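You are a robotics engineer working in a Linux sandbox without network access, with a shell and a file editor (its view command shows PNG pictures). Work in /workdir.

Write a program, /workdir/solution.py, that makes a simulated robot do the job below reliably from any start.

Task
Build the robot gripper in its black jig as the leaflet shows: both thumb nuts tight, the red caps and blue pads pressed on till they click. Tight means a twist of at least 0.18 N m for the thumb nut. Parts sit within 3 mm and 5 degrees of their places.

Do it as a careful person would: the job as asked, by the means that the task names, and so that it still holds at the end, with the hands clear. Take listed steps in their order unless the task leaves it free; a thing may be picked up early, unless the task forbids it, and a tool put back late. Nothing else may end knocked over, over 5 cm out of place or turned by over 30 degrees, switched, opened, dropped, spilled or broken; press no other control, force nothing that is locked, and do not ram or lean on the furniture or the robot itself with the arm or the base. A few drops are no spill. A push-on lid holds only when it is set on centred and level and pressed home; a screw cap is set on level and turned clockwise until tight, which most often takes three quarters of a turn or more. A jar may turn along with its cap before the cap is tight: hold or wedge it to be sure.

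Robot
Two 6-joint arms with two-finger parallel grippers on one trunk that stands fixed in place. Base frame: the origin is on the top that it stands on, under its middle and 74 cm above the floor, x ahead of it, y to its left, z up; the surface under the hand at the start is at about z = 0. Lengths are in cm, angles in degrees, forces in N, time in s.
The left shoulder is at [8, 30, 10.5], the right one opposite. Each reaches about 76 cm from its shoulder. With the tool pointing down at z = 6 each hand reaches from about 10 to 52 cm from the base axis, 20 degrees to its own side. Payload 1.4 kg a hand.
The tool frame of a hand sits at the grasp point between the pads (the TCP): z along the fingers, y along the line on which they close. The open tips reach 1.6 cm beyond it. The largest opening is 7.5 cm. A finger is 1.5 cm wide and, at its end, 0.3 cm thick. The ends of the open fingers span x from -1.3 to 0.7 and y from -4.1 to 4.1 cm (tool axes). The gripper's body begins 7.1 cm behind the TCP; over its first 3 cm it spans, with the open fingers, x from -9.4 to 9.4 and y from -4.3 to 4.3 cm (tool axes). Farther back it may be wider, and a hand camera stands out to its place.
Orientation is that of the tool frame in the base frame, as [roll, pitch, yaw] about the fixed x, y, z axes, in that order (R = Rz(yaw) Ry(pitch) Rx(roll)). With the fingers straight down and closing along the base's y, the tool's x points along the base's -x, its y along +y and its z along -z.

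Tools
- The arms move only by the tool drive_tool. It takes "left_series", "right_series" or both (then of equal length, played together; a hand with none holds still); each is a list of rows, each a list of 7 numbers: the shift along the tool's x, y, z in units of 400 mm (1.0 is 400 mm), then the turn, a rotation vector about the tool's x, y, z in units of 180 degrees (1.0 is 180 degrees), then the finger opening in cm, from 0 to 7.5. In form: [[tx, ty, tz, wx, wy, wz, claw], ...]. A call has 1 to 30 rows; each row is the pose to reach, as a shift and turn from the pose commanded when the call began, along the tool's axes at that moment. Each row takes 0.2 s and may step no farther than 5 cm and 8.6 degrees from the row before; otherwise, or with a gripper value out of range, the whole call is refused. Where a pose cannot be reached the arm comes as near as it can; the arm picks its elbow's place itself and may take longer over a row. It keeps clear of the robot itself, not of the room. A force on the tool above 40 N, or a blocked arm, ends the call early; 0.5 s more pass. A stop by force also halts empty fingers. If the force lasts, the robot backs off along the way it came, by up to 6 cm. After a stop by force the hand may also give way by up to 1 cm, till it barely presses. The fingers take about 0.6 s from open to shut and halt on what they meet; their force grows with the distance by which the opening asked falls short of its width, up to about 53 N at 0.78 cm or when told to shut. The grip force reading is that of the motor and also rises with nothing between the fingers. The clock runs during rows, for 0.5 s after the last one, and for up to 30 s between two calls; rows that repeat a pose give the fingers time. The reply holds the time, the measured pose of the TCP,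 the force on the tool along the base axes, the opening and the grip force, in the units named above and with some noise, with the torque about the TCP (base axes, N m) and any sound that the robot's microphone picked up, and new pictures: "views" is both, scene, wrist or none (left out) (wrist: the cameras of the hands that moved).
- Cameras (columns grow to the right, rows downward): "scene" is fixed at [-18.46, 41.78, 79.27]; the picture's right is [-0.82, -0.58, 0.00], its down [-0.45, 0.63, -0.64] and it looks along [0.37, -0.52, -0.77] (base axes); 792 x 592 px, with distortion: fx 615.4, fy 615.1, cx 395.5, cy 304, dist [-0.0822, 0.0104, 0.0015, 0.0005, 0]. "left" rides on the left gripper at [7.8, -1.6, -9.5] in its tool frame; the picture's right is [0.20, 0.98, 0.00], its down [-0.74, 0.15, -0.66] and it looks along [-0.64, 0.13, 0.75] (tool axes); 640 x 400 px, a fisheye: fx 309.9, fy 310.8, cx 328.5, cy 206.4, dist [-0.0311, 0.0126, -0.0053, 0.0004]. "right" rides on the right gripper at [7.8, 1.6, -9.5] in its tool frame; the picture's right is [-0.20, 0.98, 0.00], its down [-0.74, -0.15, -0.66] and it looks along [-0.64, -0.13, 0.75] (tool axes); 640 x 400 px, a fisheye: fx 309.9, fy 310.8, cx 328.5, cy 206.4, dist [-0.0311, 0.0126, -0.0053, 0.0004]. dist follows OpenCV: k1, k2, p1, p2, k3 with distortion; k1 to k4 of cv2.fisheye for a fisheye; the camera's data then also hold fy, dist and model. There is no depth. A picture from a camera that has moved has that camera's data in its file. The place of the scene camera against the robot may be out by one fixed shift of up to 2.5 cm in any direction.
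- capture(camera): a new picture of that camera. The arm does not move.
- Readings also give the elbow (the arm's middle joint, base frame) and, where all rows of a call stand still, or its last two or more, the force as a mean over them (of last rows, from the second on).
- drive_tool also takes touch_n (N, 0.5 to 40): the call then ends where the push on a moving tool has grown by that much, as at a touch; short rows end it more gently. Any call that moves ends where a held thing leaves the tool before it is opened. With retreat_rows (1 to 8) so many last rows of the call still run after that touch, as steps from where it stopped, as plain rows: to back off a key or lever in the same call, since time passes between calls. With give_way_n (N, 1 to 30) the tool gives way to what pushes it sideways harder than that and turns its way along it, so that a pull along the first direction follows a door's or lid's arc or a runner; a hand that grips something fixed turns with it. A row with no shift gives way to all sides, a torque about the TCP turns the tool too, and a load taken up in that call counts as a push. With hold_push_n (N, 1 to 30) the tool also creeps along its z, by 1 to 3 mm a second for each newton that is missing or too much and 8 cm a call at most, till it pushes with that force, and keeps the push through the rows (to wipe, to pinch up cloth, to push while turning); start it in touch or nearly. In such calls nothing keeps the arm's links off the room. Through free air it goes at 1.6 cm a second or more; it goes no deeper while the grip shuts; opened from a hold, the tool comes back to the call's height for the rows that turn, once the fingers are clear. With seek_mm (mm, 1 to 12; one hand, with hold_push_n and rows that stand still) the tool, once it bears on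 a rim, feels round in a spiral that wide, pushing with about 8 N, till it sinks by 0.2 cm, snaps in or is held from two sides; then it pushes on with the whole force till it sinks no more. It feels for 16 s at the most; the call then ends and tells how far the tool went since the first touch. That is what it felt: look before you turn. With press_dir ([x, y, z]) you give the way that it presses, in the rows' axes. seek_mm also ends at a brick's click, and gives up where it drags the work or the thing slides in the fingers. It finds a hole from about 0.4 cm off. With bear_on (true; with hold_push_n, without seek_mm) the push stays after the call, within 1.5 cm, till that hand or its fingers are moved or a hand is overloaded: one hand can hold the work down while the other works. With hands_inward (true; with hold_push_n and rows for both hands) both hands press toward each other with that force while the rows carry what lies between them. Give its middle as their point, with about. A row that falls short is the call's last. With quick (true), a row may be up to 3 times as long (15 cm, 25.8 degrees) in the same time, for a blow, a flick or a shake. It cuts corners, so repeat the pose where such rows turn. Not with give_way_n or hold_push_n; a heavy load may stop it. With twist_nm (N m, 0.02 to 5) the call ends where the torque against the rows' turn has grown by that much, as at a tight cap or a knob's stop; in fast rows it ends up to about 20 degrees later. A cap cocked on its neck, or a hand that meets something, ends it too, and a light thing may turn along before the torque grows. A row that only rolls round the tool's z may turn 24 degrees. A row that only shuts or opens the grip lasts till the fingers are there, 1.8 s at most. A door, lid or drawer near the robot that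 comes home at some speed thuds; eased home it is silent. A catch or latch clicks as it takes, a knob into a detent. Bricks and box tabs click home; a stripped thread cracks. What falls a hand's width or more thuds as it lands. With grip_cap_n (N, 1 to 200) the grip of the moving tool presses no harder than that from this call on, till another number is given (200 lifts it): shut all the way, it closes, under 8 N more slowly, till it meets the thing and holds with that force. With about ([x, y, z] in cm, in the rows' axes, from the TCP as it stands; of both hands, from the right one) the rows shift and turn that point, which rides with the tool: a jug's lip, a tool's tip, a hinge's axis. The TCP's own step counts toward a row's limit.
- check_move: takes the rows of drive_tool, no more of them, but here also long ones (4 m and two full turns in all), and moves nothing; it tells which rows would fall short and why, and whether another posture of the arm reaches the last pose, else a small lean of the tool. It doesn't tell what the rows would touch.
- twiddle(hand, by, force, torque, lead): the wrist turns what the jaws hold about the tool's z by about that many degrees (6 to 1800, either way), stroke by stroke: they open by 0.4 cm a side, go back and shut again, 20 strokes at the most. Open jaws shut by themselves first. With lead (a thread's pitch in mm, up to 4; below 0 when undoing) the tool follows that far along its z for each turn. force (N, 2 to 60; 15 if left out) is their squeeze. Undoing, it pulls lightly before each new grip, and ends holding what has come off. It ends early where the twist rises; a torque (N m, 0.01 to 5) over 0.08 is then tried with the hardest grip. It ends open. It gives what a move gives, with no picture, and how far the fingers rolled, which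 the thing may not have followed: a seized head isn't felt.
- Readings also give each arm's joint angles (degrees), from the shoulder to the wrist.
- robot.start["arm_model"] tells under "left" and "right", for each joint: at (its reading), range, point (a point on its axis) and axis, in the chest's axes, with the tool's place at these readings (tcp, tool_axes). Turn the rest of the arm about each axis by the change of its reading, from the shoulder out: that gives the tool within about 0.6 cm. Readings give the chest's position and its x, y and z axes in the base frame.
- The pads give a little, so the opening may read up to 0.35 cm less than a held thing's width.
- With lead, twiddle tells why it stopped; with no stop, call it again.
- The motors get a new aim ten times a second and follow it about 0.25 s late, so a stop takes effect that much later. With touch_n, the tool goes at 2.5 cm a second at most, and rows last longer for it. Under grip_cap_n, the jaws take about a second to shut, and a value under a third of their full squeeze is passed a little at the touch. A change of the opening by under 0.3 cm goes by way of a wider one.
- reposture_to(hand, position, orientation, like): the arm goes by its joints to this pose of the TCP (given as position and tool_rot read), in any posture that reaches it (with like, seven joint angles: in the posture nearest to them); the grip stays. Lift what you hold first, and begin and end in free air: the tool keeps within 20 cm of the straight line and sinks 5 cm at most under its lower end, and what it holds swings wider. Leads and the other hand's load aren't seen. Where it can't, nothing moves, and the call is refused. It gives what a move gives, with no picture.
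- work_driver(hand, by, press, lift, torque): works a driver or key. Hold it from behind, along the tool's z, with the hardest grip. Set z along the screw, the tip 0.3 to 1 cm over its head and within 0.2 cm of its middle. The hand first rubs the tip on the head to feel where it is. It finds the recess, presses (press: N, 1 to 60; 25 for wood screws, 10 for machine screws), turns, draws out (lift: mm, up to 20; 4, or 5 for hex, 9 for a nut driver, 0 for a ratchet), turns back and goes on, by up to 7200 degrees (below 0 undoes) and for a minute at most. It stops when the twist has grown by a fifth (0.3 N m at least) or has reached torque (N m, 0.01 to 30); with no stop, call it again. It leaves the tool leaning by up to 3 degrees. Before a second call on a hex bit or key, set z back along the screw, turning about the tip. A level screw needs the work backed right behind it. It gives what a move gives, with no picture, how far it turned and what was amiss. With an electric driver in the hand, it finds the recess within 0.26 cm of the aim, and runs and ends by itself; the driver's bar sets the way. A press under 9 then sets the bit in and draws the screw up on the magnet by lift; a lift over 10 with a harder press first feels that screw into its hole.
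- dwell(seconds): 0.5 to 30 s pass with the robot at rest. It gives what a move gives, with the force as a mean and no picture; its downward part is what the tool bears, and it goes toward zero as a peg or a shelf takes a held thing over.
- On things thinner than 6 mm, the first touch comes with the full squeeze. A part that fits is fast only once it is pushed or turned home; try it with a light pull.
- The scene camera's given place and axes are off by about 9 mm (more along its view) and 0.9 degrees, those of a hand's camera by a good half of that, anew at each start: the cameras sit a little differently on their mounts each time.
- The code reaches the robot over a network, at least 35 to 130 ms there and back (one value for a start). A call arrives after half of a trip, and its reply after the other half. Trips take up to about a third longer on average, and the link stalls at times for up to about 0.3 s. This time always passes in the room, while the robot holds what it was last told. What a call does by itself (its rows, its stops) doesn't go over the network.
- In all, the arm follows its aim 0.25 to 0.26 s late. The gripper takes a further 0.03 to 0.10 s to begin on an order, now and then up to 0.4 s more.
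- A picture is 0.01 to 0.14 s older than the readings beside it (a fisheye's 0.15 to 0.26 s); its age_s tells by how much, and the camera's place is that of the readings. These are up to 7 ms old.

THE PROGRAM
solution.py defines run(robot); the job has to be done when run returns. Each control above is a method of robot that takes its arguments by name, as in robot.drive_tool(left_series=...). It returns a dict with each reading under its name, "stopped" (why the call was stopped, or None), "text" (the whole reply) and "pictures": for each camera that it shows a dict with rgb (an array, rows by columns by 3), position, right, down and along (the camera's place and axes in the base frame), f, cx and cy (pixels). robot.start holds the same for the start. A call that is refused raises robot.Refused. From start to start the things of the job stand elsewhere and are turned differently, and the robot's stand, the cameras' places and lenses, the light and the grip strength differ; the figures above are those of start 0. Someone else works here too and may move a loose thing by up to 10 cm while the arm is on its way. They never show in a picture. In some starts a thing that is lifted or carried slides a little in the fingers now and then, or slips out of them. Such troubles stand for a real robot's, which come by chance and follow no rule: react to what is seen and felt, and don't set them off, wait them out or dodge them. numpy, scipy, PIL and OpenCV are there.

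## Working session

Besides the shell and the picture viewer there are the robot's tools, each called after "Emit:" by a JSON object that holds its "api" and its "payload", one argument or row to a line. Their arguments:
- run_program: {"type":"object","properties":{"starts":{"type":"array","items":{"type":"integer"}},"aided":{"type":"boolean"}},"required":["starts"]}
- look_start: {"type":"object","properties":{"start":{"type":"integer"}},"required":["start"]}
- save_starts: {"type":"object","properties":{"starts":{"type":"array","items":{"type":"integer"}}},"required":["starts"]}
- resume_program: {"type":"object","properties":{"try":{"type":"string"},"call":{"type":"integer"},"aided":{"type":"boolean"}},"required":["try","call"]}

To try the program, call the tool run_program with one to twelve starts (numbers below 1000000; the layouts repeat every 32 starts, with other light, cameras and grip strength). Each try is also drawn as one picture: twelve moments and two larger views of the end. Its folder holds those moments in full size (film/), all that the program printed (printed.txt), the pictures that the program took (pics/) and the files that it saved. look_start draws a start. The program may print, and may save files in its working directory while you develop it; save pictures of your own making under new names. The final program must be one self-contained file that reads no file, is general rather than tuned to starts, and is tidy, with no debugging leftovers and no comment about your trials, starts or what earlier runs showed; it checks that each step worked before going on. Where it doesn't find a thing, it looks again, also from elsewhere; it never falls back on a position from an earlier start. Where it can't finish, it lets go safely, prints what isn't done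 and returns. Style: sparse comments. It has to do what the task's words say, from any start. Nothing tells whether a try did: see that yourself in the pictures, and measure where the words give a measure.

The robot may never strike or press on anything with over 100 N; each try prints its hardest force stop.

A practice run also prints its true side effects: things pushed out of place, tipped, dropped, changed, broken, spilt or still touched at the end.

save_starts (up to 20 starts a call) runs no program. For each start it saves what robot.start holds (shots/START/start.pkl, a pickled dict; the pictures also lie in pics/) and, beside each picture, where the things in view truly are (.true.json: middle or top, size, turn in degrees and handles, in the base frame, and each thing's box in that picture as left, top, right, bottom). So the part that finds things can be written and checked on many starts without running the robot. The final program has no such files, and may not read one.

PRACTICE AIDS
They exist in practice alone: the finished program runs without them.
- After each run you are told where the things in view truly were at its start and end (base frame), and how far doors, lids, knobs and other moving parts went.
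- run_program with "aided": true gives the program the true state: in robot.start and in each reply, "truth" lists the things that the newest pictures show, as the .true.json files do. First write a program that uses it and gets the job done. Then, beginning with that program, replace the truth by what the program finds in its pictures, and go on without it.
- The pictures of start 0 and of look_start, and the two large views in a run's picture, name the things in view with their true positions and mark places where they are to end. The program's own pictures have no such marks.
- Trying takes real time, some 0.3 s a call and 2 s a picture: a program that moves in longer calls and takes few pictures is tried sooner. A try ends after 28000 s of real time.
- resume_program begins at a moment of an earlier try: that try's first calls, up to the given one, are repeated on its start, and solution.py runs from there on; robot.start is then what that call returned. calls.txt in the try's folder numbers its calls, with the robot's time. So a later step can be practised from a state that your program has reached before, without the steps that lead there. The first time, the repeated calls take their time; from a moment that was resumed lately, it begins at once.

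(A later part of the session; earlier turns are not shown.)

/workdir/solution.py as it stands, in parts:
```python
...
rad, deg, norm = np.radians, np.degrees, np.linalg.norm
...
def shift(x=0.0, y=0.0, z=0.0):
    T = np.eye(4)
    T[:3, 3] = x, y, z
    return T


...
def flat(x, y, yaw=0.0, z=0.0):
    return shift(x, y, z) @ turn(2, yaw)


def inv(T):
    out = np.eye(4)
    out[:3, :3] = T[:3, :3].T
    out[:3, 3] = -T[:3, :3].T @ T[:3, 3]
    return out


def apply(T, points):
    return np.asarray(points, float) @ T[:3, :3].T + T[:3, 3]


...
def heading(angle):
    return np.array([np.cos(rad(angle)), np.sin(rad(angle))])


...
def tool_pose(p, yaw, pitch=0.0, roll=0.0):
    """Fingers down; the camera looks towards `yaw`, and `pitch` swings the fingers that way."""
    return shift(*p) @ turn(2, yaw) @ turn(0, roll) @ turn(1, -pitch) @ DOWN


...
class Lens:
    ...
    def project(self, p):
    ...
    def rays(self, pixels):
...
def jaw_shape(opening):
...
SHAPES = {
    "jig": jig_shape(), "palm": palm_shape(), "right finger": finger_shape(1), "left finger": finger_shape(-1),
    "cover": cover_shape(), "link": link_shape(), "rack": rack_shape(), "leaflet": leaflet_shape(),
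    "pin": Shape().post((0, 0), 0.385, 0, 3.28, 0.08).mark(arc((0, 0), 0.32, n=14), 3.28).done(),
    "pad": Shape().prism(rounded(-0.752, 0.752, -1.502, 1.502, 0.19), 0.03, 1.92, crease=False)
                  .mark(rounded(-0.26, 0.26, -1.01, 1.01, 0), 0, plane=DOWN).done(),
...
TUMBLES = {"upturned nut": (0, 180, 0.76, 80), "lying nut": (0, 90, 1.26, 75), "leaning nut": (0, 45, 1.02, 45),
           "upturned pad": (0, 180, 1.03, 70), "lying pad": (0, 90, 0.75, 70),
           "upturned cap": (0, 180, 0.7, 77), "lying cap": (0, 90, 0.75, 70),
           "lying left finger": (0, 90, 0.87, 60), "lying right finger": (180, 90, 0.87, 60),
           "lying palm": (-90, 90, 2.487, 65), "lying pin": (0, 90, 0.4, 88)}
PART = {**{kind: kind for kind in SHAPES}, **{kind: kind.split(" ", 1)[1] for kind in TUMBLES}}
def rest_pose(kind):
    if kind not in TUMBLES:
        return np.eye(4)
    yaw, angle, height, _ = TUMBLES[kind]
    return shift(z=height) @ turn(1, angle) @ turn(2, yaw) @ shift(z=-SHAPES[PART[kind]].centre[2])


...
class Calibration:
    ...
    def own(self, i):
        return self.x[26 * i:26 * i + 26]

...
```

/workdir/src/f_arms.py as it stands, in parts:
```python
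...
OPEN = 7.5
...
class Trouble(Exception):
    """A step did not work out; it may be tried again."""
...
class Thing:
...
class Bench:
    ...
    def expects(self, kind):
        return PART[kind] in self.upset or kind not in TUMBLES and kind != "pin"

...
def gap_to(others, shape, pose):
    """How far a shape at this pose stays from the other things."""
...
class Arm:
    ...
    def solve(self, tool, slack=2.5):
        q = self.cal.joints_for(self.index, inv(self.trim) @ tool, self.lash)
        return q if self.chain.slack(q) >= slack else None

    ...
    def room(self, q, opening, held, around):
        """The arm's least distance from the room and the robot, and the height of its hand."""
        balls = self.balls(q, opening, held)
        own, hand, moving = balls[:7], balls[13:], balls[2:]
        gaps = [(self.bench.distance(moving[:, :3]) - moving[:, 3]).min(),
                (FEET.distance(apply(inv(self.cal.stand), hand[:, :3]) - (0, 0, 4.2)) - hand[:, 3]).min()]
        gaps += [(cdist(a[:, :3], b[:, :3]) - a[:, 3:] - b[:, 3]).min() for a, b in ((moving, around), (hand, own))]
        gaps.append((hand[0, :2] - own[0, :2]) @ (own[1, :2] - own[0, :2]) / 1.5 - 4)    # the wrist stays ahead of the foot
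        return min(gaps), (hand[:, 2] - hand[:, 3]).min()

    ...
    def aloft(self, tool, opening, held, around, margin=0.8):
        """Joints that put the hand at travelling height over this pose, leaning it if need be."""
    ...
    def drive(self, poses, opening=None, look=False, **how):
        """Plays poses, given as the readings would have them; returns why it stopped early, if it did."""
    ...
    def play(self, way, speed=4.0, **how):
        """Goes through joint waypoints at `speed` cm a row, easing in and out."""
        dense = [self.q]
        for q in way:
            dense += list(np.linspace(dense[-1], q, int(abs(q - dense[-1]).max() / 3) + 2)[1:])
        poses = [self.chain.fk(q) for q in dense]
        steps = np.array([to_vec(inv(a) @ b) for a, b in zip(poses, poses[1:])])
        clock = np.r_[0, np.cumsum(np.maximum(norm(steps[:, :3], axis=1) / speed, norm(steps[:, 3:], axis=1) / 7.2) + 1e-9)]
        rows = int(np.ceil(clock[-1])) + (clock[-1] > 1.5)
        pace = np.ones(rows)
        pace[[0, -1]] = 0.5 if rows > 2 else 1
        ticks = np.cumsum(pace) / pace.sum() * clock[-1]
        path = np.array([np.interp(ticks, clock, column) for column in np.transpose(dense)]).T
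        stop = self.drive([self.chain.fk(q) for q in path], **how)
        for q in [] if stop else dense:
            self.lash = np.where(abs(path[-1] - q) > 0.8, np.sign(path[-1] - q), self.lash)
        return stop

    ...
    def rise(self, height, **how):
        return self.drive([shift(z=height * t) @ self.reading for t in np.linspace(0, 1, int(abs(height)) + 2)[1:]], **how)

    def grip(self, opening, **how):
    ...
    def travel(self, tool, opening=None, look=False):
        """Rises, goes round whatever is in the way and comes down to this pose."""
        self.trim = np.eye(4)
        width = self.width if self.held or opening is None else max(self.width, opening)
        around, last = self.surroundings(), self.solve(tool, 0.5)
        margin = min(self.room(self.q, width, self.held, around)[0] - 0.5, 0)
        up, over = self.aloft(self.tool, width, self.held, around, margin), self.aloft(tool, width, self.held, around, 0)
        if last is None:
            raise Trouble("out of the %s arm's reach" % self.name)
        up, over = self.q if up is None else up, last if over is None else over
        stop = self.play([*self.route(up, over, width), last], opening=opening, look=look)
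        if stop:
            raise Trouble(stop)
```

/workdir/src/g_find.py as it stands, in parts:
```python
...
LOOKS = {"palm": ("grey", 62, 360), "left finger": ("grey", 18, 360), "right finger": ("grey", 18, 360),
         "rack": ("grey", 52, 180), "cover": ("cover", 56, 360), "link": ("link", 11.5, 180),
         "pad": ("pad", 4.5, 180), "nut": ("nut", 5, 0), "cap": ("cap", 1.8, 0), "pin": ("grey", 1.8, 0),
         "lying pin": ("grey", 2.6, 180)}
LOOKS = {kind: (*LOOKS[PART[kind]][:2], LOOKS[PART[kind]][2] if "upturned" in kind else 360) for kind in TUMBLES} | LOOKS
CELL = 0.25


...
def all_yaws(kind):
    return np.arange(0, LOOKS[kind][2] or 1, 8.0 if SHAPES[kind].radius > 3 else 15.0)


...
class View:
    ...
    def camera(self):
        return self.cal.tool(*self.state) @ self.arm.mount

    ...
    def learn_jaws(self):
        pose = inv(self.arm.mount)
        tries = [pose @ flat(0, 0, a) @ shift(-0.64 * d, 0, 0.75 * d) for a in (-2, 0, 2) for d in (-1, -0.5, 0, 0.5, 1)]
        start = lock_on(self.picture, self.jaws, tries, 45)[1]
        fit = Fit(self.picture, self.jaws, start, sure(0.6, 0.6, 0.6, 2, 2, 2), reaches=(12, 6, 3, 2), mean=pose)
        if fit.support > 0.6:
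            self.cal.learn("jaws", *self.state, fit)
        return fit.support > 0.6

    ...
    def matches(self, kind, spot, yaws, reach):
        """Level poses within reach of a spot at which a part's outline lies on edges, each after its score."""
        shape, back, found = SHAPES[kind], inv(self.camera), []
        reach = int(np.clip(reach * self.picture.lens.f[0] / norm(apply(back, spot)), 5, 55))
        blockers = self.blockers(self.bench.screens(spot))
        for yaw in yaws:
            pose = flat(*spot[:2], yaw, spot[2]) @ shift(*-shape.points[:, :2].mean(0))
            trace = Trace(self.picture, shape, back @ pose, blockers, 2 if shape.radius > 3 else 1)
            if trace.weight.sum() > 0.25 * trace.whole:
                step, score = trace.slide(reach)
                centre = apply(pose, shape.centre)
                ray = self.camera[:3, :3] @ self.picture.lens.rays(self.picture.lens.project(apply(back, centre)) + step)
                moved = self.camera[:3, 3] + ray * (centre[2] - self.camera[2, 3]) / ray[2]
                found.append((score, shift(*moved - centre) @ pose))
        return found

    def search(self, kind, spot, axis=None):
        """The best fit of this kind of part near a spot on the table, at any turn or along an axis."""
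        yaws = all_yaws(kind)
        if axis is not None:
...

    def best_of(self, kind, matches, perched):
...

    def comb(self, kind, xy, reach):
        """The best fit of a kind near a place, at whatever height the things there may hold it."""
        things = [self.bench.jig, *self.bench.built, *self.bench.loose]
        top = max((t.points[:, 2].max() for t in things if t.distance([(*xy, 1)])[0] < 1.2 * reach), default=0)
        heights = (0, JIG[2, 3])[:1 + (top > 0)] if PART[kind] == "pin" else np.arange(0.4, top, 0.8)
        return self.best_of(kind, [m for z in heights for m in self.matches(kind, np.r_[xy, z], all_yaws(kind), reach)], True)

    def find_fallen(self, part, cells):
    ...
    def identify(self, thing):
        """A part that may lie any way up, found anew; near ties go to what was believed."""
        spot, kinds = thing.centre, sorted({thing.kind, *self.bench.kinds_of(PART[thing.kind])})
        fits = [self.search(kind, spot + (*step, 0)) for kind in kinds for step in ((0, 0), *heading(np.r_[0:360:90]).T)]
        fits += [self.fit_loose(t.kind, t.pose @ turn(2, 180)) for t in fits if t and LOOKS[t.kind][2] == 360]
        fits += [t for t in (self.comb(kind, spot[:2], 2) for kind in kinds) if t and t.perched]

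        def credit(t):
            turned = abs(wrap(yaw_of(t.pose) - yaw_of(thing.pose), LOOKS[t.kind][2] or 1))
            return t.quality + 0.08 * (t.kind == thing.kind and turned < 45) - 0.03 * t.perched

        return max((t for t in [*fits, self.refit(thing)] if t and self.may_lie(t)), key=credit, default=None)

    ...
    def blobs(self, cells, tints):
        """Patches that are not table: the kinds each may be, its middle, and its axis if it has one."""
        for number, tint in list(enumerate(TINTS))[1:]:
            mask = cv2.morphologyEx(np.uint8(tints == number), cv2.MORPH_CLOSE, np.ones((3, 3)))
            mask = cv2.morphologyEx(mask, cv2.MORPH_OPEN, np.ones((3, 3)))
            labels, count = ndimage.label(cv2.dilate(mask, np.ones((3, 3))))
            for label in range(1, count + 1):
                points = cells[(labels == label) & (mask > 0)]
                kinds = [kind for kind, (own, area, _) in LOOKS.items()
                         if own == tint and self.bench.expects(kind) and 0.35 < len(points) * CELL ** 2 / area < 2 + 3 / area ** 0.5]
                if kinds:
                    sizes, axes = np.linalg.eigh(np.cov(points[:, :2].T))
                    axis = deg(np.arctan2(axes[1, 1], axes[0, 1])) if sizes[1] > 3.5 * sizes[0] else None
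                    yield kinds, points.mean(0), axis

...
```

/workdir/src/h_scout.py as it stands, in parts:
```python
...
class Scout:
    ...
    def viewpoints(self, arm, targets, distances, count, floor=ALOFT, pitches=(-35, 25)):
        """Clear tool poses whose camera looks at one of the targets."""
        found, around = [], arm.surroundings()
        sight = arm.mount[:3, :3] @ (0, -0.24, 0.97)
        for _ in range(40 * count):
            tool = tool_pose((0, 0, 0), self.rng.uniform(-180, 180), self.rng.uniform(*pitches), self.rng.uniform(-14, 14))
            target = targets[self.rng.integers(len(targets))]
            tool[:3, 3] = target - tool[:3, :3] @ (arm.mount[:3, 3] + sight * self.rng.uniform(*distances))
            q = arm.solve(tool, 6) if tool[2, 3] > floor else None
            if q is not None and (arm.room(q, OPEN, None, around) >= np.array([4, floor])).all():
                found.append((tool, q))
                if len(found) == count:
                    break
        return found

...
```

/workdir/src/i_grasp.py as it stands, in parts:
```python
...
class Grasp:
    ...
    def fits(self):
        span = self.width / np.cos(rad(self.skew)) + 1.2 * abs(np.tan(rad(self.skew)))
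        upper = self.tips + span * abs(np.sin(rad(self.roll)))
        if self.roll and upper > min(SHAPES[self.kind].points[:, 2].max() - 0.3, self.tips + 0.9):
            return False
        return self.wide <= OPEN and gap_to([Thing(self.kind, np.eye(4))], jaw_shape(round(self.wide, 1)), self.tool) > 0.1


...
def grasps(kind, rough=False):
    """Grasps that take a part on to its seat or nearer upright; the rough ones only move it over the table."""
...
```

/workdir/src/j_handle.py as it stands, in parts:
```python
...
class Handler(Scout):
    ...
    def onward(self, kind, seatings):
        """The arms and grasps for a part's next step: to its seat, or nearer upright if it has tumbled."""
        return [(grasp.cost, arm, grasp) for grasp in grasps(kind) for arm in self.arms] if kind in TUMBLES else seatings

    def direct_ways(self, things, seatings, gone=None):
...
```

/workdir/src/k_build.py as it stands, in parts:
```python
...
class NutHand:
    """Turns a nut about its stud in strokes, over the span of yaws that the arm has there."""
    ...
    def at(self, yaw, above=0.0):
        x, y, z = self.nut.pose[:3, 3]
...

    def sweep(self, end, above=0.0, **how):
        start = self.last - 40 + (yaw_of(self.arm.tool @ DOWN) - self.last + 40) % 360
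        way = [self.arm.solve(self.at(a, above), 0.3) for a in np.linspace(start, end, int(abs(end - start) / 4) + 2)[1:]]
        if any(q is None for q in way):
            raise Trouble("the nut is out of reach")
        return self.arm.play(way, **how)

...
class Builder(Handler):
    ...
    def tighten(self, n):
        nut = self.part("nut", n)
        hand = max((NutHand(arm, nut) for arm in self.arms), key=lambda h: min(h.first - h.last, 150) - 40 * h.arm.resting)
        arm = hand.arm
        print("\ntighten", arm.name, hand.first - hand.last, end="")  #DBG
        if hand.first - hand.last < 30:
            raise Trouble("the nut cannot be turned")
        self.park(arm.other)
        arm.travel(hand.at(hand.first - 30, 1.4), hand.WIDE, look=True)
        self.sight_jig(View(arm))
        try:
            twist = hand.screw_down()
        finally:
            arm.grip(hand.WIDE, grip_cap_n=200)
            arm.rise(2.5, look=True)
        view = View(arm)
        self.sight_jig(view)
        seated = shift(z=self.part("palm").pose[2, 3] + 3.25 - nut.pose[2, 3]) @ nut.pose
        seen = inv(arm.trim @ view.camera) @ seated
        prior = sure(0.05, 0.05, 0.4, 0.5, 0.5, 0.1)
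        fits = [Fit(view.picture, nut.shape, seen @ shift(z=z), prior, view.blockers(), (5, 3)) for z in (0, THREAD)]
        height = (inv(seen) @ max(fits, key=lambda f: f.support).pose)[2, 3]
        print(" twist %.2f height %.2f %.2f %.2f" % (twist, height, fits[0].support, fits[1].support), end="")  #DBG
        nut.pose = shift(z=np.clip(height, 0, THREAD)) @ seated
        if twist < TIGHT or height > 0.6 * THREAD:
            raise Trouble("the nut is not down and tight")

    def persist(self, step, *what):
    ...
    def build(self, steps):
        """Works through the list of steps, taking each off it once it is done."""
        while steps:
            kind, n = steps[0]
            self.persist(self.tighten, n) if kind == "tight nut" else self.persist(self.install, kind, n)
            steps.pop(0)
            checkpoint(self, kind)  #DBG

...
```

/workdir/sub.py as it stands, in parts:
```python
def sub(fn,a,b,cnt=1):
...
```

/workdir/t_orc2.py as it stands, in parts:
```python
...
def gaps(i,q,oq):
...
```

```bash
cd /workdir && python - <<'E'
from sub import *
sub('f_arms.py','''        gaps.append((hand[0, :2] - own[0, :2]) @ (own[1, :2] - own[0, :2]) / 1.5 - 4)    # the wrist stays ahead of the foot
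        return min(gaps), (hand[:, 2] - hand[:, 3]).min()''','''        wrist_ahead_of_foot = (hand[0, :2] - own[0, :2]) @ (own[1, :2] - own[0, :2]) / 1.5 - 4
        return min(*gaps, wrist_ahead_of_foot), (hand[:, 2] - hand[:, 3]).min()''')
sub('f_arms.py','''        clock = np.r_[0, np.cumsum(np.maximum(norm(steps[:, :3], axis=1) / speed, norm(steps[:, 3:], axis=1) / 7.2) + 1e-9)]
''','''        spans = np.maximum(norm(steps[:, :3], axis=1) / speed, norm(steps[:, 3:], axis=1) / 7.2)
        clock = np.r_[0, np.cumsum(spans + 1e-9)]
''')
sub('f_arms.py','''        return self.drive([shift(z=height * t) @ self.reading for t in np.linspace(0, 1, int(abs(height)) + 2)[1:]], **how)
''','''        return self.drive([shift(z=z) @ self.reading for z in np.linspace(0, height, int(abs(height)) + 2)[1:]], **how)
''')
sub('f_arms.py','''        up, over = self.aloft(self.tool, width, self.held, around, margin), self.aloft(tool, width, self.held, around, 0)
        if last is None:
            raise Trouble("out of the %s arm's reach" % self.name)
''','''        if last is None:
            raise Trouble("out of the %s arm's reach" % self.name)
        up = self.aloft(self.tool, width, self.held, around, margin)
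        over = self.aloft(tool, width, self.held, around, 0)
''')
sub('g_find.py','''LOOKS = {kind: (*LOOKS[PART[kind]][:2], LOOKS[PART[kind]][2] if "upturned" in kind else 360) for kind in TUMBLES} | LOOKS
''','''LOOKS = {kind: (*LOOKS[PART[kind]][:2], LOOKS[PART[kind]][2] if "upturned" in kind else 360)
         for kind in TUMBLES} | LOOKS
''')
sub('g_find.py','''        tries = [pose @ flat(0, 0, a) @ shift(-0.64 * d, 0, 0.75 * d) for a in (-2, 0, 2) for d in (-1, -0.5, 0, 0.5, 1)]
''','''        tries = [pose @ flat(0, 0, a) @ shift(-0.64 * d, 0, 0.75 * d) for a in (-2, 0, 2) for d in np.arange(-2, 3) / 2]
''')
sub('g_find.py','''                ray = self.camera[:3, :3] @ self.picture.lens.rays(self.picture.lens.project(apply(back, centre)) + step)
''','''                ray = self.camera[:3, :3] @ lens.rays(lens.project(apply(back, centre)) + step)
''')
sub('g_find.py','''        shape, back, found = SHAPES[kind], inv(self.camera), []
        reach = int(np.clip(reach * self.picture.lens.f[0] /''','''        shape, back, lens, found = SHAPES[kind], inv(self.camera), self.picture.lens, []
        reach = int(np.clip(reach * lens.f[0] /''')
sub('g_find.py','''        return self.best_of(kind, [m for z in heights for m in self.matches(kind, np.r_[xy, z], all_yaws(kind), reach)], True)
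''','''        matches = [m for z in heights for m in self.matches(kind, np.r_[xy, z], all_yaws(kind), reach)]
        return self.best_of(kind, matches, True)
''')
sub('g_find.py','''        fits = [self.search(kind, spot + (*step, 0)) for kind in kinds for step in ((0, 0), *heading(np.r_[0:360:90]).T)]
''','''        steps = (0, 0, 0), (1, 0, 0), (0, 1, 0), (-1, 0, 0), (0, -1, 0)
        fits = [self.search(kind, spot + step) for kind in kinds for step in steps]
''')
sub('g_find.py','''                kinds = [kind for kind, (own, area, _) in LOOKS.items()
                         if own == tint and self.bench.expects(kind) and 0.35 < len(points) * CELL ** 2 / area < 2 + 3 / area ** 0.5]
''','''                kinds = [kind for kind, (own, area, _) in LOOKS.items() if own == tint and self.bench.expects(kind)
                         and 0.35 < len(points) * CELL ** 2 / area < 2 + 3 / area ** 0.5]
''')
sub('h_scout.py','''            tool = tool_pose((0, 0, 0), self.rng.uniform(-180, 180), self.rng.uniform(*pitches), self.rng.uniform(-14, 14))
''','''            tool = tool_pose((0, 0, 0), *(self.rng.uniform(*span) for span in ((-180, 180), pitches, (-14, 14))))
''')
sub('i_grasp.py','''        return self.wide <= OPEN and gap_to([Thing(self.kind, np.eye(4))], jaw_shape(round(self.wide, 1)), self.tool) > 0.1
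''','''        part = Thing(self.kind, np.eye(4))
        return self.wide <= OPEN and gap_to([part], jaw_shape(round(self.wide, 1)), self.tool) > 0.1
''')
sub('j_handle.py','''        return [(grasp.cost, arm, grasp) for grasp in grasps(kind) for arm in self.arms] if kind in TUMBLES else seatings
''','''        if kind not in TUMBLES:
            return seatings
        return [(grasp.cost, arm, grasp) for grasp in grasps(kind) for arm in self.arms]
''')
sub('k_build.py','''        way = [self.arm.solve(self.at(a, above), 0.3) for a in np.linspace(start, end, int(abs(end - start) / 4) + 2)[1:]]
''','''        yaws = np.linspace(start, end, int(abs(end - start) / 4) + 2)[1:]
        way = [self.arm.solve(self.at(a, above), 0.3) for a in yaws]
''')
sub('k_build.py','''        hand = max((NutHand(arm, nut) for arm in self.arms), key=lambda h: min(h.first - h.last, 150) - 40 * h.arm.resting)
''','''        hands = [NutHand(arm, nut) for arm in self.arms]
        hand = max(hands, key=lambda h: min(h.first - h.last, 150) - 40 * h.arm.resting)
''')
sub('k_build.py','''            self.persist(self.tighten, n) if kind == "tight nut" else self.persist(self.install, kind, n)
''','''            if kind == "tight nut":
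                self.persist(self.tighten, n)
            else:
                self.persist(self.install, kind, n)
''')
E
./mkfinal.sh && awk 'length>120' solution.py; python -c "import solution"; cp solution.py final_b.py; rm -rf src_bak11; cp -r src src_bak11
```

```text
(no output)
```

Emit:
{"api": "run_program", "payload": {
  "starts": [416,417,418,419,420,421,422,423,424,425,426,427]
}}

```text
start 416: the program ran to its end; ended at 1123 s after 616 calls; force stops 0; side effects: none; picture: runs/034_start416/film.png
truly, at the start (base frame, cm): gripper palm middle [9.4, 13.1, 2.1], turned 44.0 degrees; left gripper finger middle [26.4, 23.7, 1.7], turned 3.0 degrees; right gripper finger middle [39.2, 14.1, 1.7], turned 82.0 degrees; pivot pin middle [32.9, -21.0, 2.1], turned -89.0 degrees; finger link middle [41.7, -19.3, 0.5], turned -41.0 degrees; pivot pin middle [32.9, -24.6, 2.1], turned -89.0 degrees; finger link middle [48.0, -30.5, 0.5], turned 68.0 degrees; pivot pin middle [33.0, -28.2, 2.1], turned -89.0 degrees; finger link middle [12.6, -20.8, 0.5], turned -104.0 degrees; pivot pin middle [33.0, -31.8, 2.1], turned -89.0 degrees; finger link middle [20.8, -35.2, 0.5], turned -111.0 degrees; palm cover middle [26.6, 5.0, 0.4], turned 176.0 degrees; finger pad middle [24.0, -51.0, 1.0], turned -54.0 degrees; pin cap middle [25.7, -43.9, 0.7], turned -43.0 degrees; pin cap middle [29.8, -38.9, 0.7], turned 17.0 degrees; thumb nut middle [29.9, 14.8, 0.8], turned 170.0 degrees
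truly, at the end (base frame, cm): gripper palm middle [22.2, -9.0, 2.9], turned -90.0 degrees; left gripper finger middle [32.7, -3.7, 2.5], turned -90.0 degrees; right gripper finger middle [32.6, -14.3, 2.5], turned -90.0 degrees; pivot pin middle [23.0, -4.4, 2.8], turned -60.0 degrees; finger link middle [27.0, -6.4, 2.7], turned -70.0 degrees; pivot pin middle [22.8, -13.7, 2.8], turned -10.0 degrees; finger link middle [25.9, -3.3, 2.7], turned 111.0 degrees; pivot pin middle [24.1, -7.5, 2.8], turned -30.0 degrees; finger link middle [27.0, -11.7, 2.7], turned -110.0 degrees; pivot pin middle [24.1, -10.7, 2.8], turned -32.0 degrees; finger link middle [25.7, -14.8, 2.7], turned -110.0 degrees; palm cover middle [22.7, -9.1, 3.6], turned -91.0 degrees; thumb nut middle [21.2, -6.2, 4.8], turned 119.0 degrees; finger pad middle [24.0, -51.0, 1.0], turned -54.0 degrees; pin cap middle [25.7, -43.9, 0.7], turned -43.0 degrees; pin cap middle [29.8, -38.9, 0.7], turned 17.0 degrees
Stopped: the jaws missed the nut. Not done: tight nut 2, pad 1, pad 2, cap 1, cap 2, cap 3, cap 4.

start 417: the program ran to its end; ended at 1298 s after 689 calls; force stops 0; side effects: none; picture: runs/034_start417/film.png
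truly, at the start (base frame, cm): gripper palm middle [25.7, -5.0, 2.1], turned -87.0 degrees; left gripper finger middle [45.4, -1.2, 1.7], turned -137.0 degrees; right gripper finger middle [8.4, -12.9, 1.7], turned -128.0 degrees; pivot pin middle [34.4, -39.5, 2.1], turned -78.0 degrees; finger link middle [17.5, -13.2, 0.5], turned -4.0 degrees; pivot pin middle [35.1, -43.0, 2.1], turned -78.0 degrees; finger link middle [47.4, -13.7, 0.5], turned -127.0 degrees; pivot pin middle [35.9, -46.5, 2.1], turned -78.0 degrees; finger link middle [44.2, -42.1, 0.5], turned 127.0 degrees; pivot pin middle [36.7, -50.0, 2.1], turned -78.0 degrees; finger link middle [18.9, -38.1, 0.5], turned -146.0 degrees; palm cover middle [18.0, 13.7, 0.4], turned 100.0 degrees; thumb nut middle [34.2, -7.1, 0.8], turned -11.0 degrees; finger pad middle [44.7, -50.2, 1.0], turned -164.0 degrees; pin cap middle [25.4, -49.3, 0.7], turned -177.0 degrees; pin cap middle [29.7, -57.7, 0.7], turned 114.0 degrees
truly, at the end (base frame, cm): gripper palm middle [27.2, -24.0, 2.9], turned -90.0 degrees; left gripper finger middle [37.7, -18.7, 2.5], turned -90.0 degrees; right gripper finger middle [37.6, -29.3, 2.5], turned -90.0 degrees; pivot pin middle [29.1, -25.6, 2.8], turned -89.0 degrees; finger link middle [32.0, -26.7, 2.7], turned -110.0 degrees; finger link middle [30.8, -18.3, 2.7], turned -70.0 degrees; finger link middle [32.1, -21.3, 2.7], turned 110.0 degrees; pivot pin middle [28.0, -19.3, 2.8], turned -83.0 degrees; finger link middle [30.8, -29.8, 2.7], turned -110.0 degrees; palm cover middle [27.6, -24.0, 3.6], turned -91.0 degrees; thumb nut middle [26.2, -26.9, 4.7], turned 30.0 degrees; finger pad middle [40.9, -27.7, 2.4], turned -90.0 degrees; pin cap middle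 [34.9, -27.7, 3.9], turned -116.0 degrees; pin cap middle [35.0, -20.3, 3.9], turned 161.0 degrees; thumb nut middle [26.2, -21.1, 4.7], turned 23.0 degrees; finger pad middle [40.9, -20.3, 2.4], turned 90.0 degrees

start 418: the program ran to its end; ended at 1373 s after 723 calls; force stops 0; side effects: none; picture: runs/034_start418/film.png
truly, at the start (base frame, cm): gripper palm middle [24.2, -7.0, 2.1], turned -172.0 degrees; left gripper finger middle [52.0, 4.7, 1.7], turned 157.0 degrees; right gripper finger middle [25.7, 10.4, 1.7], turned 151.0 degrees; pivot pin middle [36.6, -36.1, 2.1], turned -93.0 degrees; finger link middle [39.4, -59.8, 0.5], turned -46.0 degrees; pivot pin middle [36.4, -39.7, 2.1], turned -93.0 degrees; finger link middle [20.6, -33.5, 0.5], turned -10.0 degrees; pivot pin middle [36.2, -43.2, 2.1], turned -93.0 degrees; finger link middle [9.6, -53.7, 0.5], turned 61.0 degrees; pivot pin middle [36.0, -46.8, 2.1], turned -93.0 degrees; finger link middle [23.7, -52.2, 0.5], turned 168.0 degrees; palm cover middle [38.9, 3.1, 0.4], turned 52.0 degrees; thumb nut middle [36.2, 15.3, 0.8], turned 38.0 degrees; finger pad middle [14.7, -40.2, 1.0], turned -165.0 degrees; pin cap middle [44.7, -47.1, 0.7], turned -145.0 degrees; pin cap middle [50.6, -57.1, 0.7], turned -44.0 degrees
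truly, at the end (base frame, cm): gripper palm middle [27.2, -24.0, 2.9], turned -91.0 degrees; left gripper finger middle [37.7, -18.7, 2.5], turned -90.0 degrees; right gripper finger middle [37.7, -29.3, 2.5], turned -91.0 degrees; finger link middle [30.8, -29.8, 2.7], turned 71.0 degrees; finger link middle [30.8, -18.3, 2.7], turned 111.0 degrees; finger link middle [32.0, -26.7, 2.7], turned 71.0 degrees; finger link middle [32.1, -21.3, 2.7], turned -70.0 degrees; palm cover middle [27.6, -24.1, 3.6], turned -91.0 degrees; thumb nut middle [26.2, -21.1, 4.7], turned -60.0 degrees; finger pad middle [40.9, -20.2, 2.4], turned -90.0 degrees; pin cap middle [34.9, -20.2, 3.9], turned -101.0 degrees; pin cap middle [33.7, -17.1, 3.9], turned 16.0 degrees; thumb nut middle [26.2, -26.9, 4.7], turned -81.0 degrees; finger pad middle [40.9, -27.8, 2.4], turned -90.0 degrees; pin cap middle [33.7, -30.8, 3.9], turned -11.0 degrees; pin cap middle [35.0, -27.7, 3.9], turned -170.0 degrees

start 419: the program ran to its end; ended at 1296 s after 678 calls; force stops 0; side effects: none; picture: runs/034_start419/film.png
truly, at the start (base frame, cm): gripper palm middle [22.5, 42.0, 2.1], turned 29.0 degrees; left gripper finger middle [44.8, 40.9, 1.7], turned -169.0 degrees; right gripper finger middle [18.6, 20.8, 1.7], turned -88.0 degrees; pivot pin middle [35.8, -7.6, 2.1], turned -69.0 degrees; finger link middle [12.2, -16.4, 0.5], turned -64.0 degrees; pivot pin middle [37.1, -11.0, 2.1], turned -69.0 degrees; finger link middle [46.1, 5.3, 0.5], turned 11.0 degrees; pivot pin middle [38.3, -14.3, 2.1], turned -69.0 degrees; finger link middle [13.1, -4.9, 0.5], turned 105.0 degrees; pivot pin middle [39.6, -17.7, 2.1], turned -69.0 degrees; finger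 link middle [31.6, -29.2, 0.5], turned -107.0 degrees; palm cover middle [36.9, 43.1, 0.4], turned -87.0 degrees; thumb nut middle [41.4, 27.1, 0.8], turned 163.0 degrees; finger pad middle [51.4, -14.3, 1.0], turned -76.0 degrees; pin cap middle [49.8, -9.9, 0.7], turned 56.0 degrees; pin cap middle [36.6, 20.6, 0.7], turned 1.0 degrees
truly, at the end (base frame, cm): gripper palm middle [27.2, 6.0, 2.9], turned -90.0 degrees; left gripper finger middle [37.7, 11.3, 2.5], turned -90.0 degrees; right gripper finger middle [37.7, 0.7, 2.5], turned -90.0 degrees; pivot pin middle [27.9, 10.8, 2.8], turned -59.0 degrees; finger link middle [30.8, 0.3, 2.7], turned -110.0 degrees; pivot pin middle [27.9, 1.3, 2.8], turned -44.0 degrees; finger link middle [30.8, 11.8, 2.7], turned 110.0 degrees; pivot pin middle [29.1, 4.4, 2.8], turned 121.0 degrees; finger link middle [32.0, 8.7, 2.7], turned 110.0 degrees; finger link middle [32.0, 3.4, 2.7], turned 70.0 degrees; palm cover middle [27.6, 6.1, 3.6], turned -91.0 degrees; thumb nut middle [26.2, 8.9, 4.7], turned 92.0 degrees; finger pad middle [40.9, 9.7, 2.4], turned -90.0 degrees; pin cap middle [33.8, 12.8, 3.9], turned 86.0 degrees; pin cap middle [35.0, 9.7, 3.9], turned 152.0 degrees; thumb nut middle [26.2, 3.1, 4.7], turned -9.0 degrees

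start 420: the program ran to its end; ended at 1425 s after 773 calls; force stops 0; side effects: none; picture: runs/034_start420/film.png
truly, at the start (base frame, cm): gripper palm middle [16.9, 19.1, 2.1], turned 105.0 degrees; left gripper finger middle [55.7, 33.4, 1.7], turned 131.0 degrees; right gripper finger middle [39.3, 14.9, 1.7], turned 81.0 degrees; pivot pin middle [29.1, -15.2, 2.1], turned -87.0 degrees; finger link middle [36.1, -45.0, 0.5], turned -157.0 degrees; pivot pin middle [29.3, -18.8, 2.1], turned -87.0 degrees; finger link middle [20.0, 3.8, 0.5], turned -6.0 degrees; pivot pin middle [29.5, -22.4, 2.1], turned -87.0 degrees; finger link middle [9.2, -10.1, 0.5], turned -86.0 degrees; pivot pin middle [29.7, -26.0, 2.1], turned -87.0 degrees; finger link middle [48.5, -21.3, 0.5], turned -165.0 degrees; palm cover middle [24.4, 36.4, 0.4], turned 92.0 degrees; thumb nut middle [24.3, 22.5, 0.8], turned 22.0 degrees; finger pad middle [40.8, -17.6, 1.0], turned -99.0 degrees; pin cap middle [45.8, -3.2, 0.7], turned 63.0 degrees; pin cap middle [39.7, -31.3, 0.7], turned 41.0 degrees
truly, at the end (base frame, cm): gripper palm middle [27.2, -4.0, 2.9], turned -91.0 degrees; left gripper finger middle [37.7, 1.3, 2.5], turned -90.0 degrees; right gripper finger middle [37.7, -9.2, 2.5], turned -90.0 degrees; finger link middle [30.8, -9.7, 2.7], turned -110.0 degrees; finger link middle [32.1, -1.3, 2.7], turned 110.0 degrees; pivot pin middle [29.1, -2.4, 2.8], turned -45.0 degrees; finger link middle [32.0, -6.6, 2.7], turned -110.0 degrees; finger link middle [30.9, 1.7, 2.7], turned 110.0 degrees; palm cover middle [27.7, -4.0, 3.6], turned -91.0 degrees; thumb nut middle [26.2, -1.1, 4.7], turned 14.0 degrees; finger pad middle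 [40.9, -7.7, 2.4], turned -90.0 degrees; pin cap middle [33.8, 2.8, 3.9], turned 93.0 degrees; pin cap middle [35.0, -7.7, 3.9], turned 71.0 degrees; thumb nut middle [26.2, -6.9, 4.7], turned 112.0 degrees; finger pad middle [40.9, -0.3, 2.4], turned 90.0 degrees; pin cap middle [35.0, -0.3, 3.9], turned -45.0 degrees

start 421: the program ran to its end; ended at 1306 s after 709 calls; force stops 0; side effects: none; picture: runs/034_start421/film.png
truly, at the start (base frame, cm): gripper palm middle [15.1, -8.2, 2.1], turned -157.0 degrees; left gripper finger middle [35.6, 11.1, 1.7], turned -50.0 degrees; right gripper finger middle [56.1, 9.5, 1.7], turned 136.0 degrees; pivot pin middle [37.2, -41.7, 2.1], turned -94.0 degrees; finger link middle [16.8, -23.3, 0.5], turned 158.0 degrees; pivot pin middle [37.0, -45.3, 2.1], turned -94.0 degrees; finger link middle [26.4, -36.5, 0.5], turned -48.0 degrees; pivot pin middle [36.8, -48.9, 2.1], turned -94.0 degrees; finger link middle [53.3, -58.9, 0.5], turned 85.0 degrees; pivot pin middle [36.5, -52.5, 2.1], turned -94.0 degrees; finger link middle [14.5, -54.9, 0.5], turned 58.0 degrees; palm cover middle [15.0, 12.0, 0.4], turned -68.0 degrees; thumb nut middle [48.1, -6.2, 0.8], turned 139.0 degrees; finger pad middle [17.0, -44.9, 1.0], turned -131.0 degrees; pin cap middle [37.8, -36.0, 0.7], turned 7.0 degrees; pin cap middle [48.6, -44.2, 0.7], turned -110.0 degrees
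truly, at the end (base frame, cm): gripper palm middle [27.2, -24.0, 2.9], turned -91.0 degrees; left gripper finger middle [37.7, -18.7, 2.5], turned -90.0 degrees; right gripper finger middle [37.7, -29.3, 2.5], turned -90.0 degrees; finger link middle [30.9, -18.3, 2.7], turned 111.0 degrees; finger link middle [32.0, -21.3, 2.7], turned -70.0 degrees; finger link middle [30.8, -29.8, 2.7], turned 71.0 degrees; finger link middle [32.0, -26.7, 2.7], turned 70.0 degrees; palm cover middle [27.7, -24.0, 3.6], turned -91.0 degrees; thumb nut middle [26.2, -21.1, 4.7], turned 11.0 degrees; finger pad middle [40.9, -20.3, 2.4], turned -90.0 degrees; pin cap middle [34.9, -27.8, 3.9], turned -142.0 degrees; pin cap middle [33.8, -17.2, 3.9], turned -80.0 degrees; thumb nut middle [26.2, -26.9, 4.7], turned 106.0 degrees; finger pad middle [40.9, -27.7, 2.4], turned -89.0 degrees; pin cap middle [35.0, -20.3, 3.9], turned -176.0 degrees; pin cap middle [33.7, -30.9, 3.9], turned 176.0 degrees

start 422: the program ran to its end; ended at 1372 s after 693 calls; force stops 0; side effects: none; picture: runs/034_start422/film.png
truly, at the start (base frame, cm): gripper palm middle [22.7, 8.6, 2.1], turned -96.0 degrees; left gripper finger middle [46.3, 3.9, 1.7], turned -162.0 degrees; right gripper finger middle [47.4, 28.7, 1.7], turned -175.0 degrees; pivot pin middle [41.8, -26.5, 2.1], turned -111.0 degrees; finger link middle [50.9, -34.0, 0.5], turned -111.0 degrees; pivot pin middle [40.5, -29.9, 2.1], turned -111.0 degrees; finger link middle [32.8, -41.9, 0.5], turned 171.0 degrees; pivot pin middle [39.2, -33.3, 2.1], turned -111.0 degrees; finger link middle [26.0, -25.8, 0.5], turned 75.0 degrees; pivot pin middle [37.9, -36.6, 2.1], turned -111.0 degrees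; finger link middle [51.7, -41.7, 0.5], turned 90.0 degrees; palm cover middle [34.4, 17.8, 0.4], turned 159.0 degrees; thumb nut middle [10.5, 14.8, 0.8], turned -115.0 degrees; finger pad middle [19.5, -39.7, 1.0], turned 161.0 degrees; pin cap middle [49.3, -7.0, 0.7], turned 170.0 degrees; pin cap middle [43.1, -19.4, 0.7], turned 89.0 degrees
truly, at the end (base frame, cm): gripper palm middle [27.2, -9.0, 2.9], turned -91.0 degrees; left gripper finger middle [37.7, -3.7, 2.5], turned -90.0 degrees; right gripper finger middle [37.7, -14.3, 2.5], turned -90.0 degrees; pivot pin middle [28.0, -4.3, 2.8], turned -79.0 degrees; finger link middle [30.8, -3.3, 2.7], turned -69.0 degrees; pivot pin middle [27.9, -13.8, 2.8], turned -54.0 degrees; finger link middle [32.0, -11.7, 2.7], turned -109.0 degrees; pivot pin middle [29.1, -7.5, 2.8], turned -38.0 degrees; finger link middle [32.1, -6.4, 2.7], turned 111.0 degrees; pivot pin middle [29.1, -10.7, 2.8], turned -41.0 degrees; finger link middle [30.8, -14.8, 2.7], turned 71.0 degrees; palm cover middle [27.6, -9.1, 3.6], turned -91.0 degrees; thumb nut middle [26.2, -6.1, 4.7], turned -35.0 degrees; finger pad middle [40.9, -12.7, 2.4], turned 90.0 degrees; pin cap middle [33.8, -2.2, 3.9], turned -175.0 degrees; pin cap middle [35.0, -5.3, 3.9], turned -46.0 degrees

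start 423: the program ran to its end; ended at 1390 s after 766 calls; force stops 0; side effects: none; picture: runs/034_start423/film.png
truly, at the start (base frame, cm): gripper palm middle [7.6, -12.8, 2.1], turned 79.0 degrees; left gripper finger middle [56.5, 4.3, 1.7], turned -101.0 degrees; right gripper finger middle [38.4, -18.4, 1.7], turned -45.0 degrees; pivot pin middle [37.2, -45.1, 2.1], turned -91.0 degrees; finger link middle [15.8, -68.7, 0.5], turned -70.0 degrees; pivot pin middle [37.2, -48.7, 2.1], turned -91.0 degrees; finger link middle [21.9, -49.0, 0.5], turned 91.0 degrees; pivot pin middle [37.2, -52.3, 2.1], turned -91.0 degrees; finger link middle [31.6, -68.7, 0.5], turned -27.0 degrees; pivot pin middle [37.1, -55.9, 2.1], turned -91.0 degrees; finger link middle [12.5, -36.6, 0.5], turned 83.0 degrees; palm cover middle [25.7, 6.9, 0.4], turned 22.0 degrees; thumb nut middle [41.6, -7.8, 0.8], turned 41.0 degrees; finger pad middle [60.2, -59.5, 1.0], turned 68.0 degrees; pin cap middle [48.4, -54.0, 0.7], turned 53.0 degrees; pin cap middle [47.6, -57.7, 0.7], turned 41.0 degrees
truly, at the end (base frame, cm): gripper palm middle [27.2, -34.0, 2.9], turned -91.0 degrees; left gripper finger middle [37.7, -28.7, 2.5], turned -90.0 degrees; right gripper finger middle [37.6, -39.3, 2.5], turned -90.0 degrees; pivot pin middle [29.1, -35.6, 2.8], turned -103.0 degrees; finger link middle [32.0, -31.3, 2.7], turned -70.0 degrees; pivot pin middle [29.1, -32.4, 2.8], turned -105.0 degrees; finger link middle [32.0, -36.7, 2.7], turned 70.0 degrees; pivot pin middle [27.8, -38.7, 2.8], turned 126.0 degrees; finger link middle [30.8, -39.8, 2.7], turned -109.0 degrees; pivot pin middle [27.9, -29.3, 2.8], turned -104.0 degrees; finger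 link middle [30.8, -28.3, 2.7], turned 110.0 degrees; palm cover middle [27.6, -34.0, 3.6], turned -90.0 degrees; thumb nut middle [26.2, -36.9, 4.7], turned 81.0 degrees; finger pad middle [40.9, -30.3, 2.4], turned 90.0 degrees; pin cap middle [33.8, -27.2, 3.9], turned 112.0 degrees; pin cap middle [33.7, -40.8, 3.9], turned 71.0 degrees

start 424: the program ran to its end; ended at 1298 s after 709 calls; force stops 0; side effects: none; picture: runs/034_start424/film.png
truly, at the start (base frame, cm): gripper palm middle [23.6, -15.0, 2.1], turned 7.0 degrees; left gripper finger middle [13.1, -40.2, 1.7], turned 0.0 degrees; right gripper finger middle [44.6, -23.5, 1.7], turned 174.0 degrees; pivot pin middle [37.5, -49.9, 2.1], turned -92.0 degrees; finger link middle [37.0, -14.8, 0.5], turned -151.0 degrees; pivot pin middle [37.4, -53.5, 2.1], turned -92.0 degrees; finger link middle [14.9, -55.4, 0.5], turned -11.0 degrees; pivot pin middle [37.3, -57.1, 2.1], turned -92.0 degrees; finger link middle [20.1, -67.3, 0.5], turned -52.0 degrees; pivot pin middle [37.2, -60.7, 2.1], turned -92.0 degrees; finger link middle [27.6, -56.3, 0.5], turned -59.0 degrees; palm cover middle [12.3, -0.7, 0.4], turned -35.0 degrees; thumb nut middle [46.6, -10.6, 0.8], turned -30.0 degrees; finger pad middle [43.6, -45.8, 1.0], turned -112.0 degrees; pin cap middle [35.9, -66.2, 0.7], turned 68.0 degrees; pin cap middle [52.4, -67.2, 0.7], turned -44.0 degrees
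truly, at the end (base frame, cm): gripper palm middle [27.2, -34.0, 2.9], turned -91.0 degrees; left gripper finger middle [37.7, -28.7, 2.5], turned -90.0 degrees; right gripper finger middle [37.7, -39.2, 2.5], turned -89.0 degrees; pivot pin middle [29.1, -35.6, 2.8], turned -105.0 degrees; finger link middle [32.0, -31.3, 2.7], turned 110.0 degrees; finger link middle [32.0, -36.7, 2.7], turned 70.0 degrees; finger link middle [30.8, -28.2, 2.7], turned -70.0 degrees; pivot pin middle [27.9, -29.3, 2.8], turned 90.0 degrees; finger link middle [30.8, -39.8, 2.7], turned 70.0 degrees; palm cover middle [27.6, -34.0, 3.6], turned -91.0 degrees; thumb nut middle [26.2, -31.1, 4.7], turned 155.0 degrees; finger pad middle [40.9, -30.3, 2.4], turned -90.0 degrees; pin cap middle [34.9, -37.7, 3.9], turned -110.0 degrees; pin cap middle [33.8, -40.8, 3.9], turned -28.0 degrees; thumb nut middle [26.2, -36.9, 4.7], turned -149.0 degrees; finger pad middle [40.9, -37.6, 2.4], turned -89.0 degrees

start 425: the program ran to its end; ended at 1509 s after 779 calls; force stops 0; side effects: none; picture: runs/034_start425/film.png
truly, at the start (base frame, cm): gripper palm middle [14.6, -2.1, 2.1], turned -151.0 degrees; left gripper finger middle [49.2, 26.6, 1.7], turned 82.0 degrees; right gripper finger middle [40.5, 13.8, 1.7], turned -107.0 degrees; pivot pin middle [34.1, -23.7, 2.1], turned -87.0 degrees; finger link middle [43.0, -29.4, 0.5], turned -70.0 degrees; pivot pin middle [34.3, -27.3, 2.1], turned -87.0 degrees; finger link middle [24.6, -20.2, 0.5], turned 170.0 degrees; pivot pin middle [34.6, -30.9, 2.1], turned -87.0 degrees; finger link middle [37.6, -18.4, 0.5], turned 74.0 degrees; pivot pin middle [34.8, -34.5, 2.1], turned -87.0 degrees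; finger link middle [23.0, -37.2, 0.5], turned 76.0 degrees; palm cover middle [10.2, 12.8, 0.4], turned -77.0 degrees; thumb nut middle [43.5, 33.1, 0.8], turned 37.0 degrees; finger pad middle [19.2, -14.1, 1.0], turned -154.0 degrees; pin cap middle [20.2, 9.3, 0.7], turned 152.0 degrees; pin cap middle [51.2, -43.3, 0.7], turned -154.0 degrees
truly, at the end (base frame, cm): gripper palm middle [27.2, -4.0, 2.9], turned -91.0 degrees; left gripper finger middle [37.7, 1.3, 2.5], turned -90.0 degrees; right gripper finger middle [37.7, -9.3, 2.5], turned -90.0 degrees; finger link middle [30.8, -9.8, 2.7], turned -110.0 degrees; finger link middle [32.0, -6.7, 2.7], turned 70.0 degrees; finger link middle [32.0, -1.3, 2.7], turned 110.0 degrees; finger link middle [30.9, 1.8, 2.7], turned 110.0 degrees; palm cover middle [27.7, -4.0, 3.6], turned -91.0 degrees; thumb nut middle [26.2, -1.1, 4.7], turned -48.0 degrees; finger pad middle [40.9, -7.7, 2.4], turned 90.0 degrees; pin cap middle [35.0, -7.7, 3.9], turned 122.0 degrees; pin cap middle [34.9, -0.2, 3.9], turned -95.0 degrees; thumb nut middle [26.2, -6.9, 4.7], turned -135.0 degrees; finger pad middle [40.9, -0.3, 2.4], turned -91.0 degrees; pin cap middle [33.8, 2.9, 3.9], turned -142.0 degrees; pin cap middle [33.8, -10.8, 3.9], turned 175.0 degrees

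start 426: the program ran to its end; ended at 709 s after 443 calls; force stops 0; side effects: none; picture: runs/034_start426/film.png
truly, at the start (base frame, cm): gripper palm middle [23.6, 2.1, 2.1], turned -9.0 degrees; left gripper finger middle [8.7, 14.1, 1.7], turned -42.0 degrees; right gripper finger middle [-8.2, 20.6, 1.7], turned -121.0 degrees; pivot pin middle [32.6, 45.1, 2.1], turned 26.0 degrees; finger link middle [51.9, 30.8, 0.5], turned -25.0 degrees; pivot pin middle [35.8, 46.7, 2.1], turned 26.0 degrees; finger link middle [52.9, 57.4, 0.5], turned 129.0 degrees; pivot pin middle [39.1, 48.2, 2.1], turned 26.0 degrees; finger link middle [38.4, 71.5, 0.5], turned -92.0 degrees; pivot pin middle [42.3, 49.8, 2.1], turned 26.0 degrees; finger link middle [39.9, 28.4, 0.5], turned -10.0 degrees; palm cover middle [-14.1, 3.8, 0.4], turned -12.0 degrees; thumb nut middle [3.5, 7.7, 0.8], turned 112.0 degrees; finger pad middle [46.7, 43.8, 1.0], turned 156.0 degrees; pin cap middle [16.6, 19.7, 0.7], turned -46.0 degrees; pin cap middle [32.3, 66.0, 0.7], turned 45.0 degrees
truly, at the end (base frame, cm): gripper palm middle [26.0, 29.1, 2.9], turned 45.0 degrees; left gripper finger middle [14.9, 32.8, 2.5], turned 45.0 degrees; right gripper finger middle [22.4, 40.3, 2.5], turned 44.0 degrees; pivot pin middle [25.8, 31.6, 2.8], turned 134.0 degrees; finger link middle [20.7, 30.6, 2.7], turned 65.0 degrees; pivot pin middle [23.5, 29.3, 2.8], turned -76.0 degrees; finger link middle [27.6, 35.7, 2.7], turned 25.0 degrees; pivot pin middle [28.9, 32.9, 2.8], turned -46.0 degrees; finger link middle [19.3, 27.6, 2.7], turned 65.0 degrees; pivot pin middle [22.2, 26.3, 2.8], turned 13.0 degrees; finger link middle [24.5, 34.4, 2.7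], turned 25.0 degrees; palm cover middle [-14.1, 3.8, 0.4], turned -12.0 degrees; finger pad middle [46.7, 43.8, 1.0], turned 156.0 degrees; pin cap middle [16.6, 19.7, 0.7], turned -46.0 degrees; pin cap middle [32.3, 66.0, 0.7], turned 45.0 degrees; thumb nut middle [36.8, 19.9, 0.8], turned 20.0 degrees
Stopped: out of reach. Not done: cover 1, nut 1, tight nut 1, nut 2, tight nut 2, pad 1, pad 2, cap 1, cap 2, cap 3, cap 4.

start 427: the program ran to its end; ended at 1385 s after 761 calls; force stops 0; side effects: none; picture: runs/034_start427/film.png
truly, at the start (base frame, cm): gripper palm middle [29.4, 5.1, 2.1], turned 16.0 degrees; left gripper finger middle [44.6, 34.3, 1.7], turned 119.0 degrees; right gripper finger middle [42.3, 7.0, 1.7], turned -169.0 degrees; pivot pin middle [34.1, -20.9, 2.1], turned -122.0 degrees; finger link middle [43.9, -27.2, 0.5], turned -92.0 degrees; pivot pin middle [32.2, -24.0, 2.1], turned -122.0 degrees; finger link middle [46.4, -15.9, 0.5], turned -15.0 degrees; pivot pin middle [30.3, -27.0, 2.1], turned -122.0 degrees; finger link middle [22.1, -47.9, 0.5], turned -157.0 degrees; pivot pin middle [28.4, -30.1, 2.1], turned -122.0 degrees; finger link middle [6.3, -11.8, 0.5], turned 48.0 degrees; palm cover middle [5.6, 14.9, 0.4], turned -72.0 degrees; thumb nut middle [41.9, 18.8, 0.8], turned 156.0 degrees; finger pad middle [24.2, -35.6, 1.0], turned -18.0 degrees; pin cap middle [15.0, -39.3, 0.7], turned 16.0 degrees; pin cap middle [40.4, -47.1, 0.7], turned 154.0 degrees
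truly, at the end (base frame, cm): gripper palm middle [27.2, -9.0, 2.9], turned -91.0 degrees; left gripper finger middle [37.7, -3.7, 2.5], turned -90.0 degrees; right gripper finger middle [37.7, -14.3, 2.5], turned -90.0 degrees; pivot pin middle [27.9, -4.3, 2.8], turned -87.0 degrees; finger link middle [32.1, -6.3, 2.7], turned -70.0 degrees; pivot pin middle [27.9, -13.7, 2.8], turned -99.0 degrees; finger link middle [30.8, -14.8, 2.7], turned -109.0 degrees; pivot pin middle [29.1, -7.4, 2.8], turned -103.0 degrees; finger link middle [32.0, -11.7, 2.7], turned -110.0 degrees; pivot pin middle [29.1, -10.6, 2.8], turned -135.0 degrees; finger link middle [30.8, -3.3, 2.7], turned -70.0 degrees; palm cover middle [27.6, -9.0, 3.6], turned -91.0 degrees; thumb nut middle [26.2, -11.9, 4.7], turned 55.0 degrees; finger pad middle [40.9, -5.3, 2.4], turned 89.0 degrees; pin cap middle [35.0, -12.7, 3.9], turned -146.0 degrees; thumb nut middle [26.2, -6.1, 4.7], turned 123.0 degrees
```

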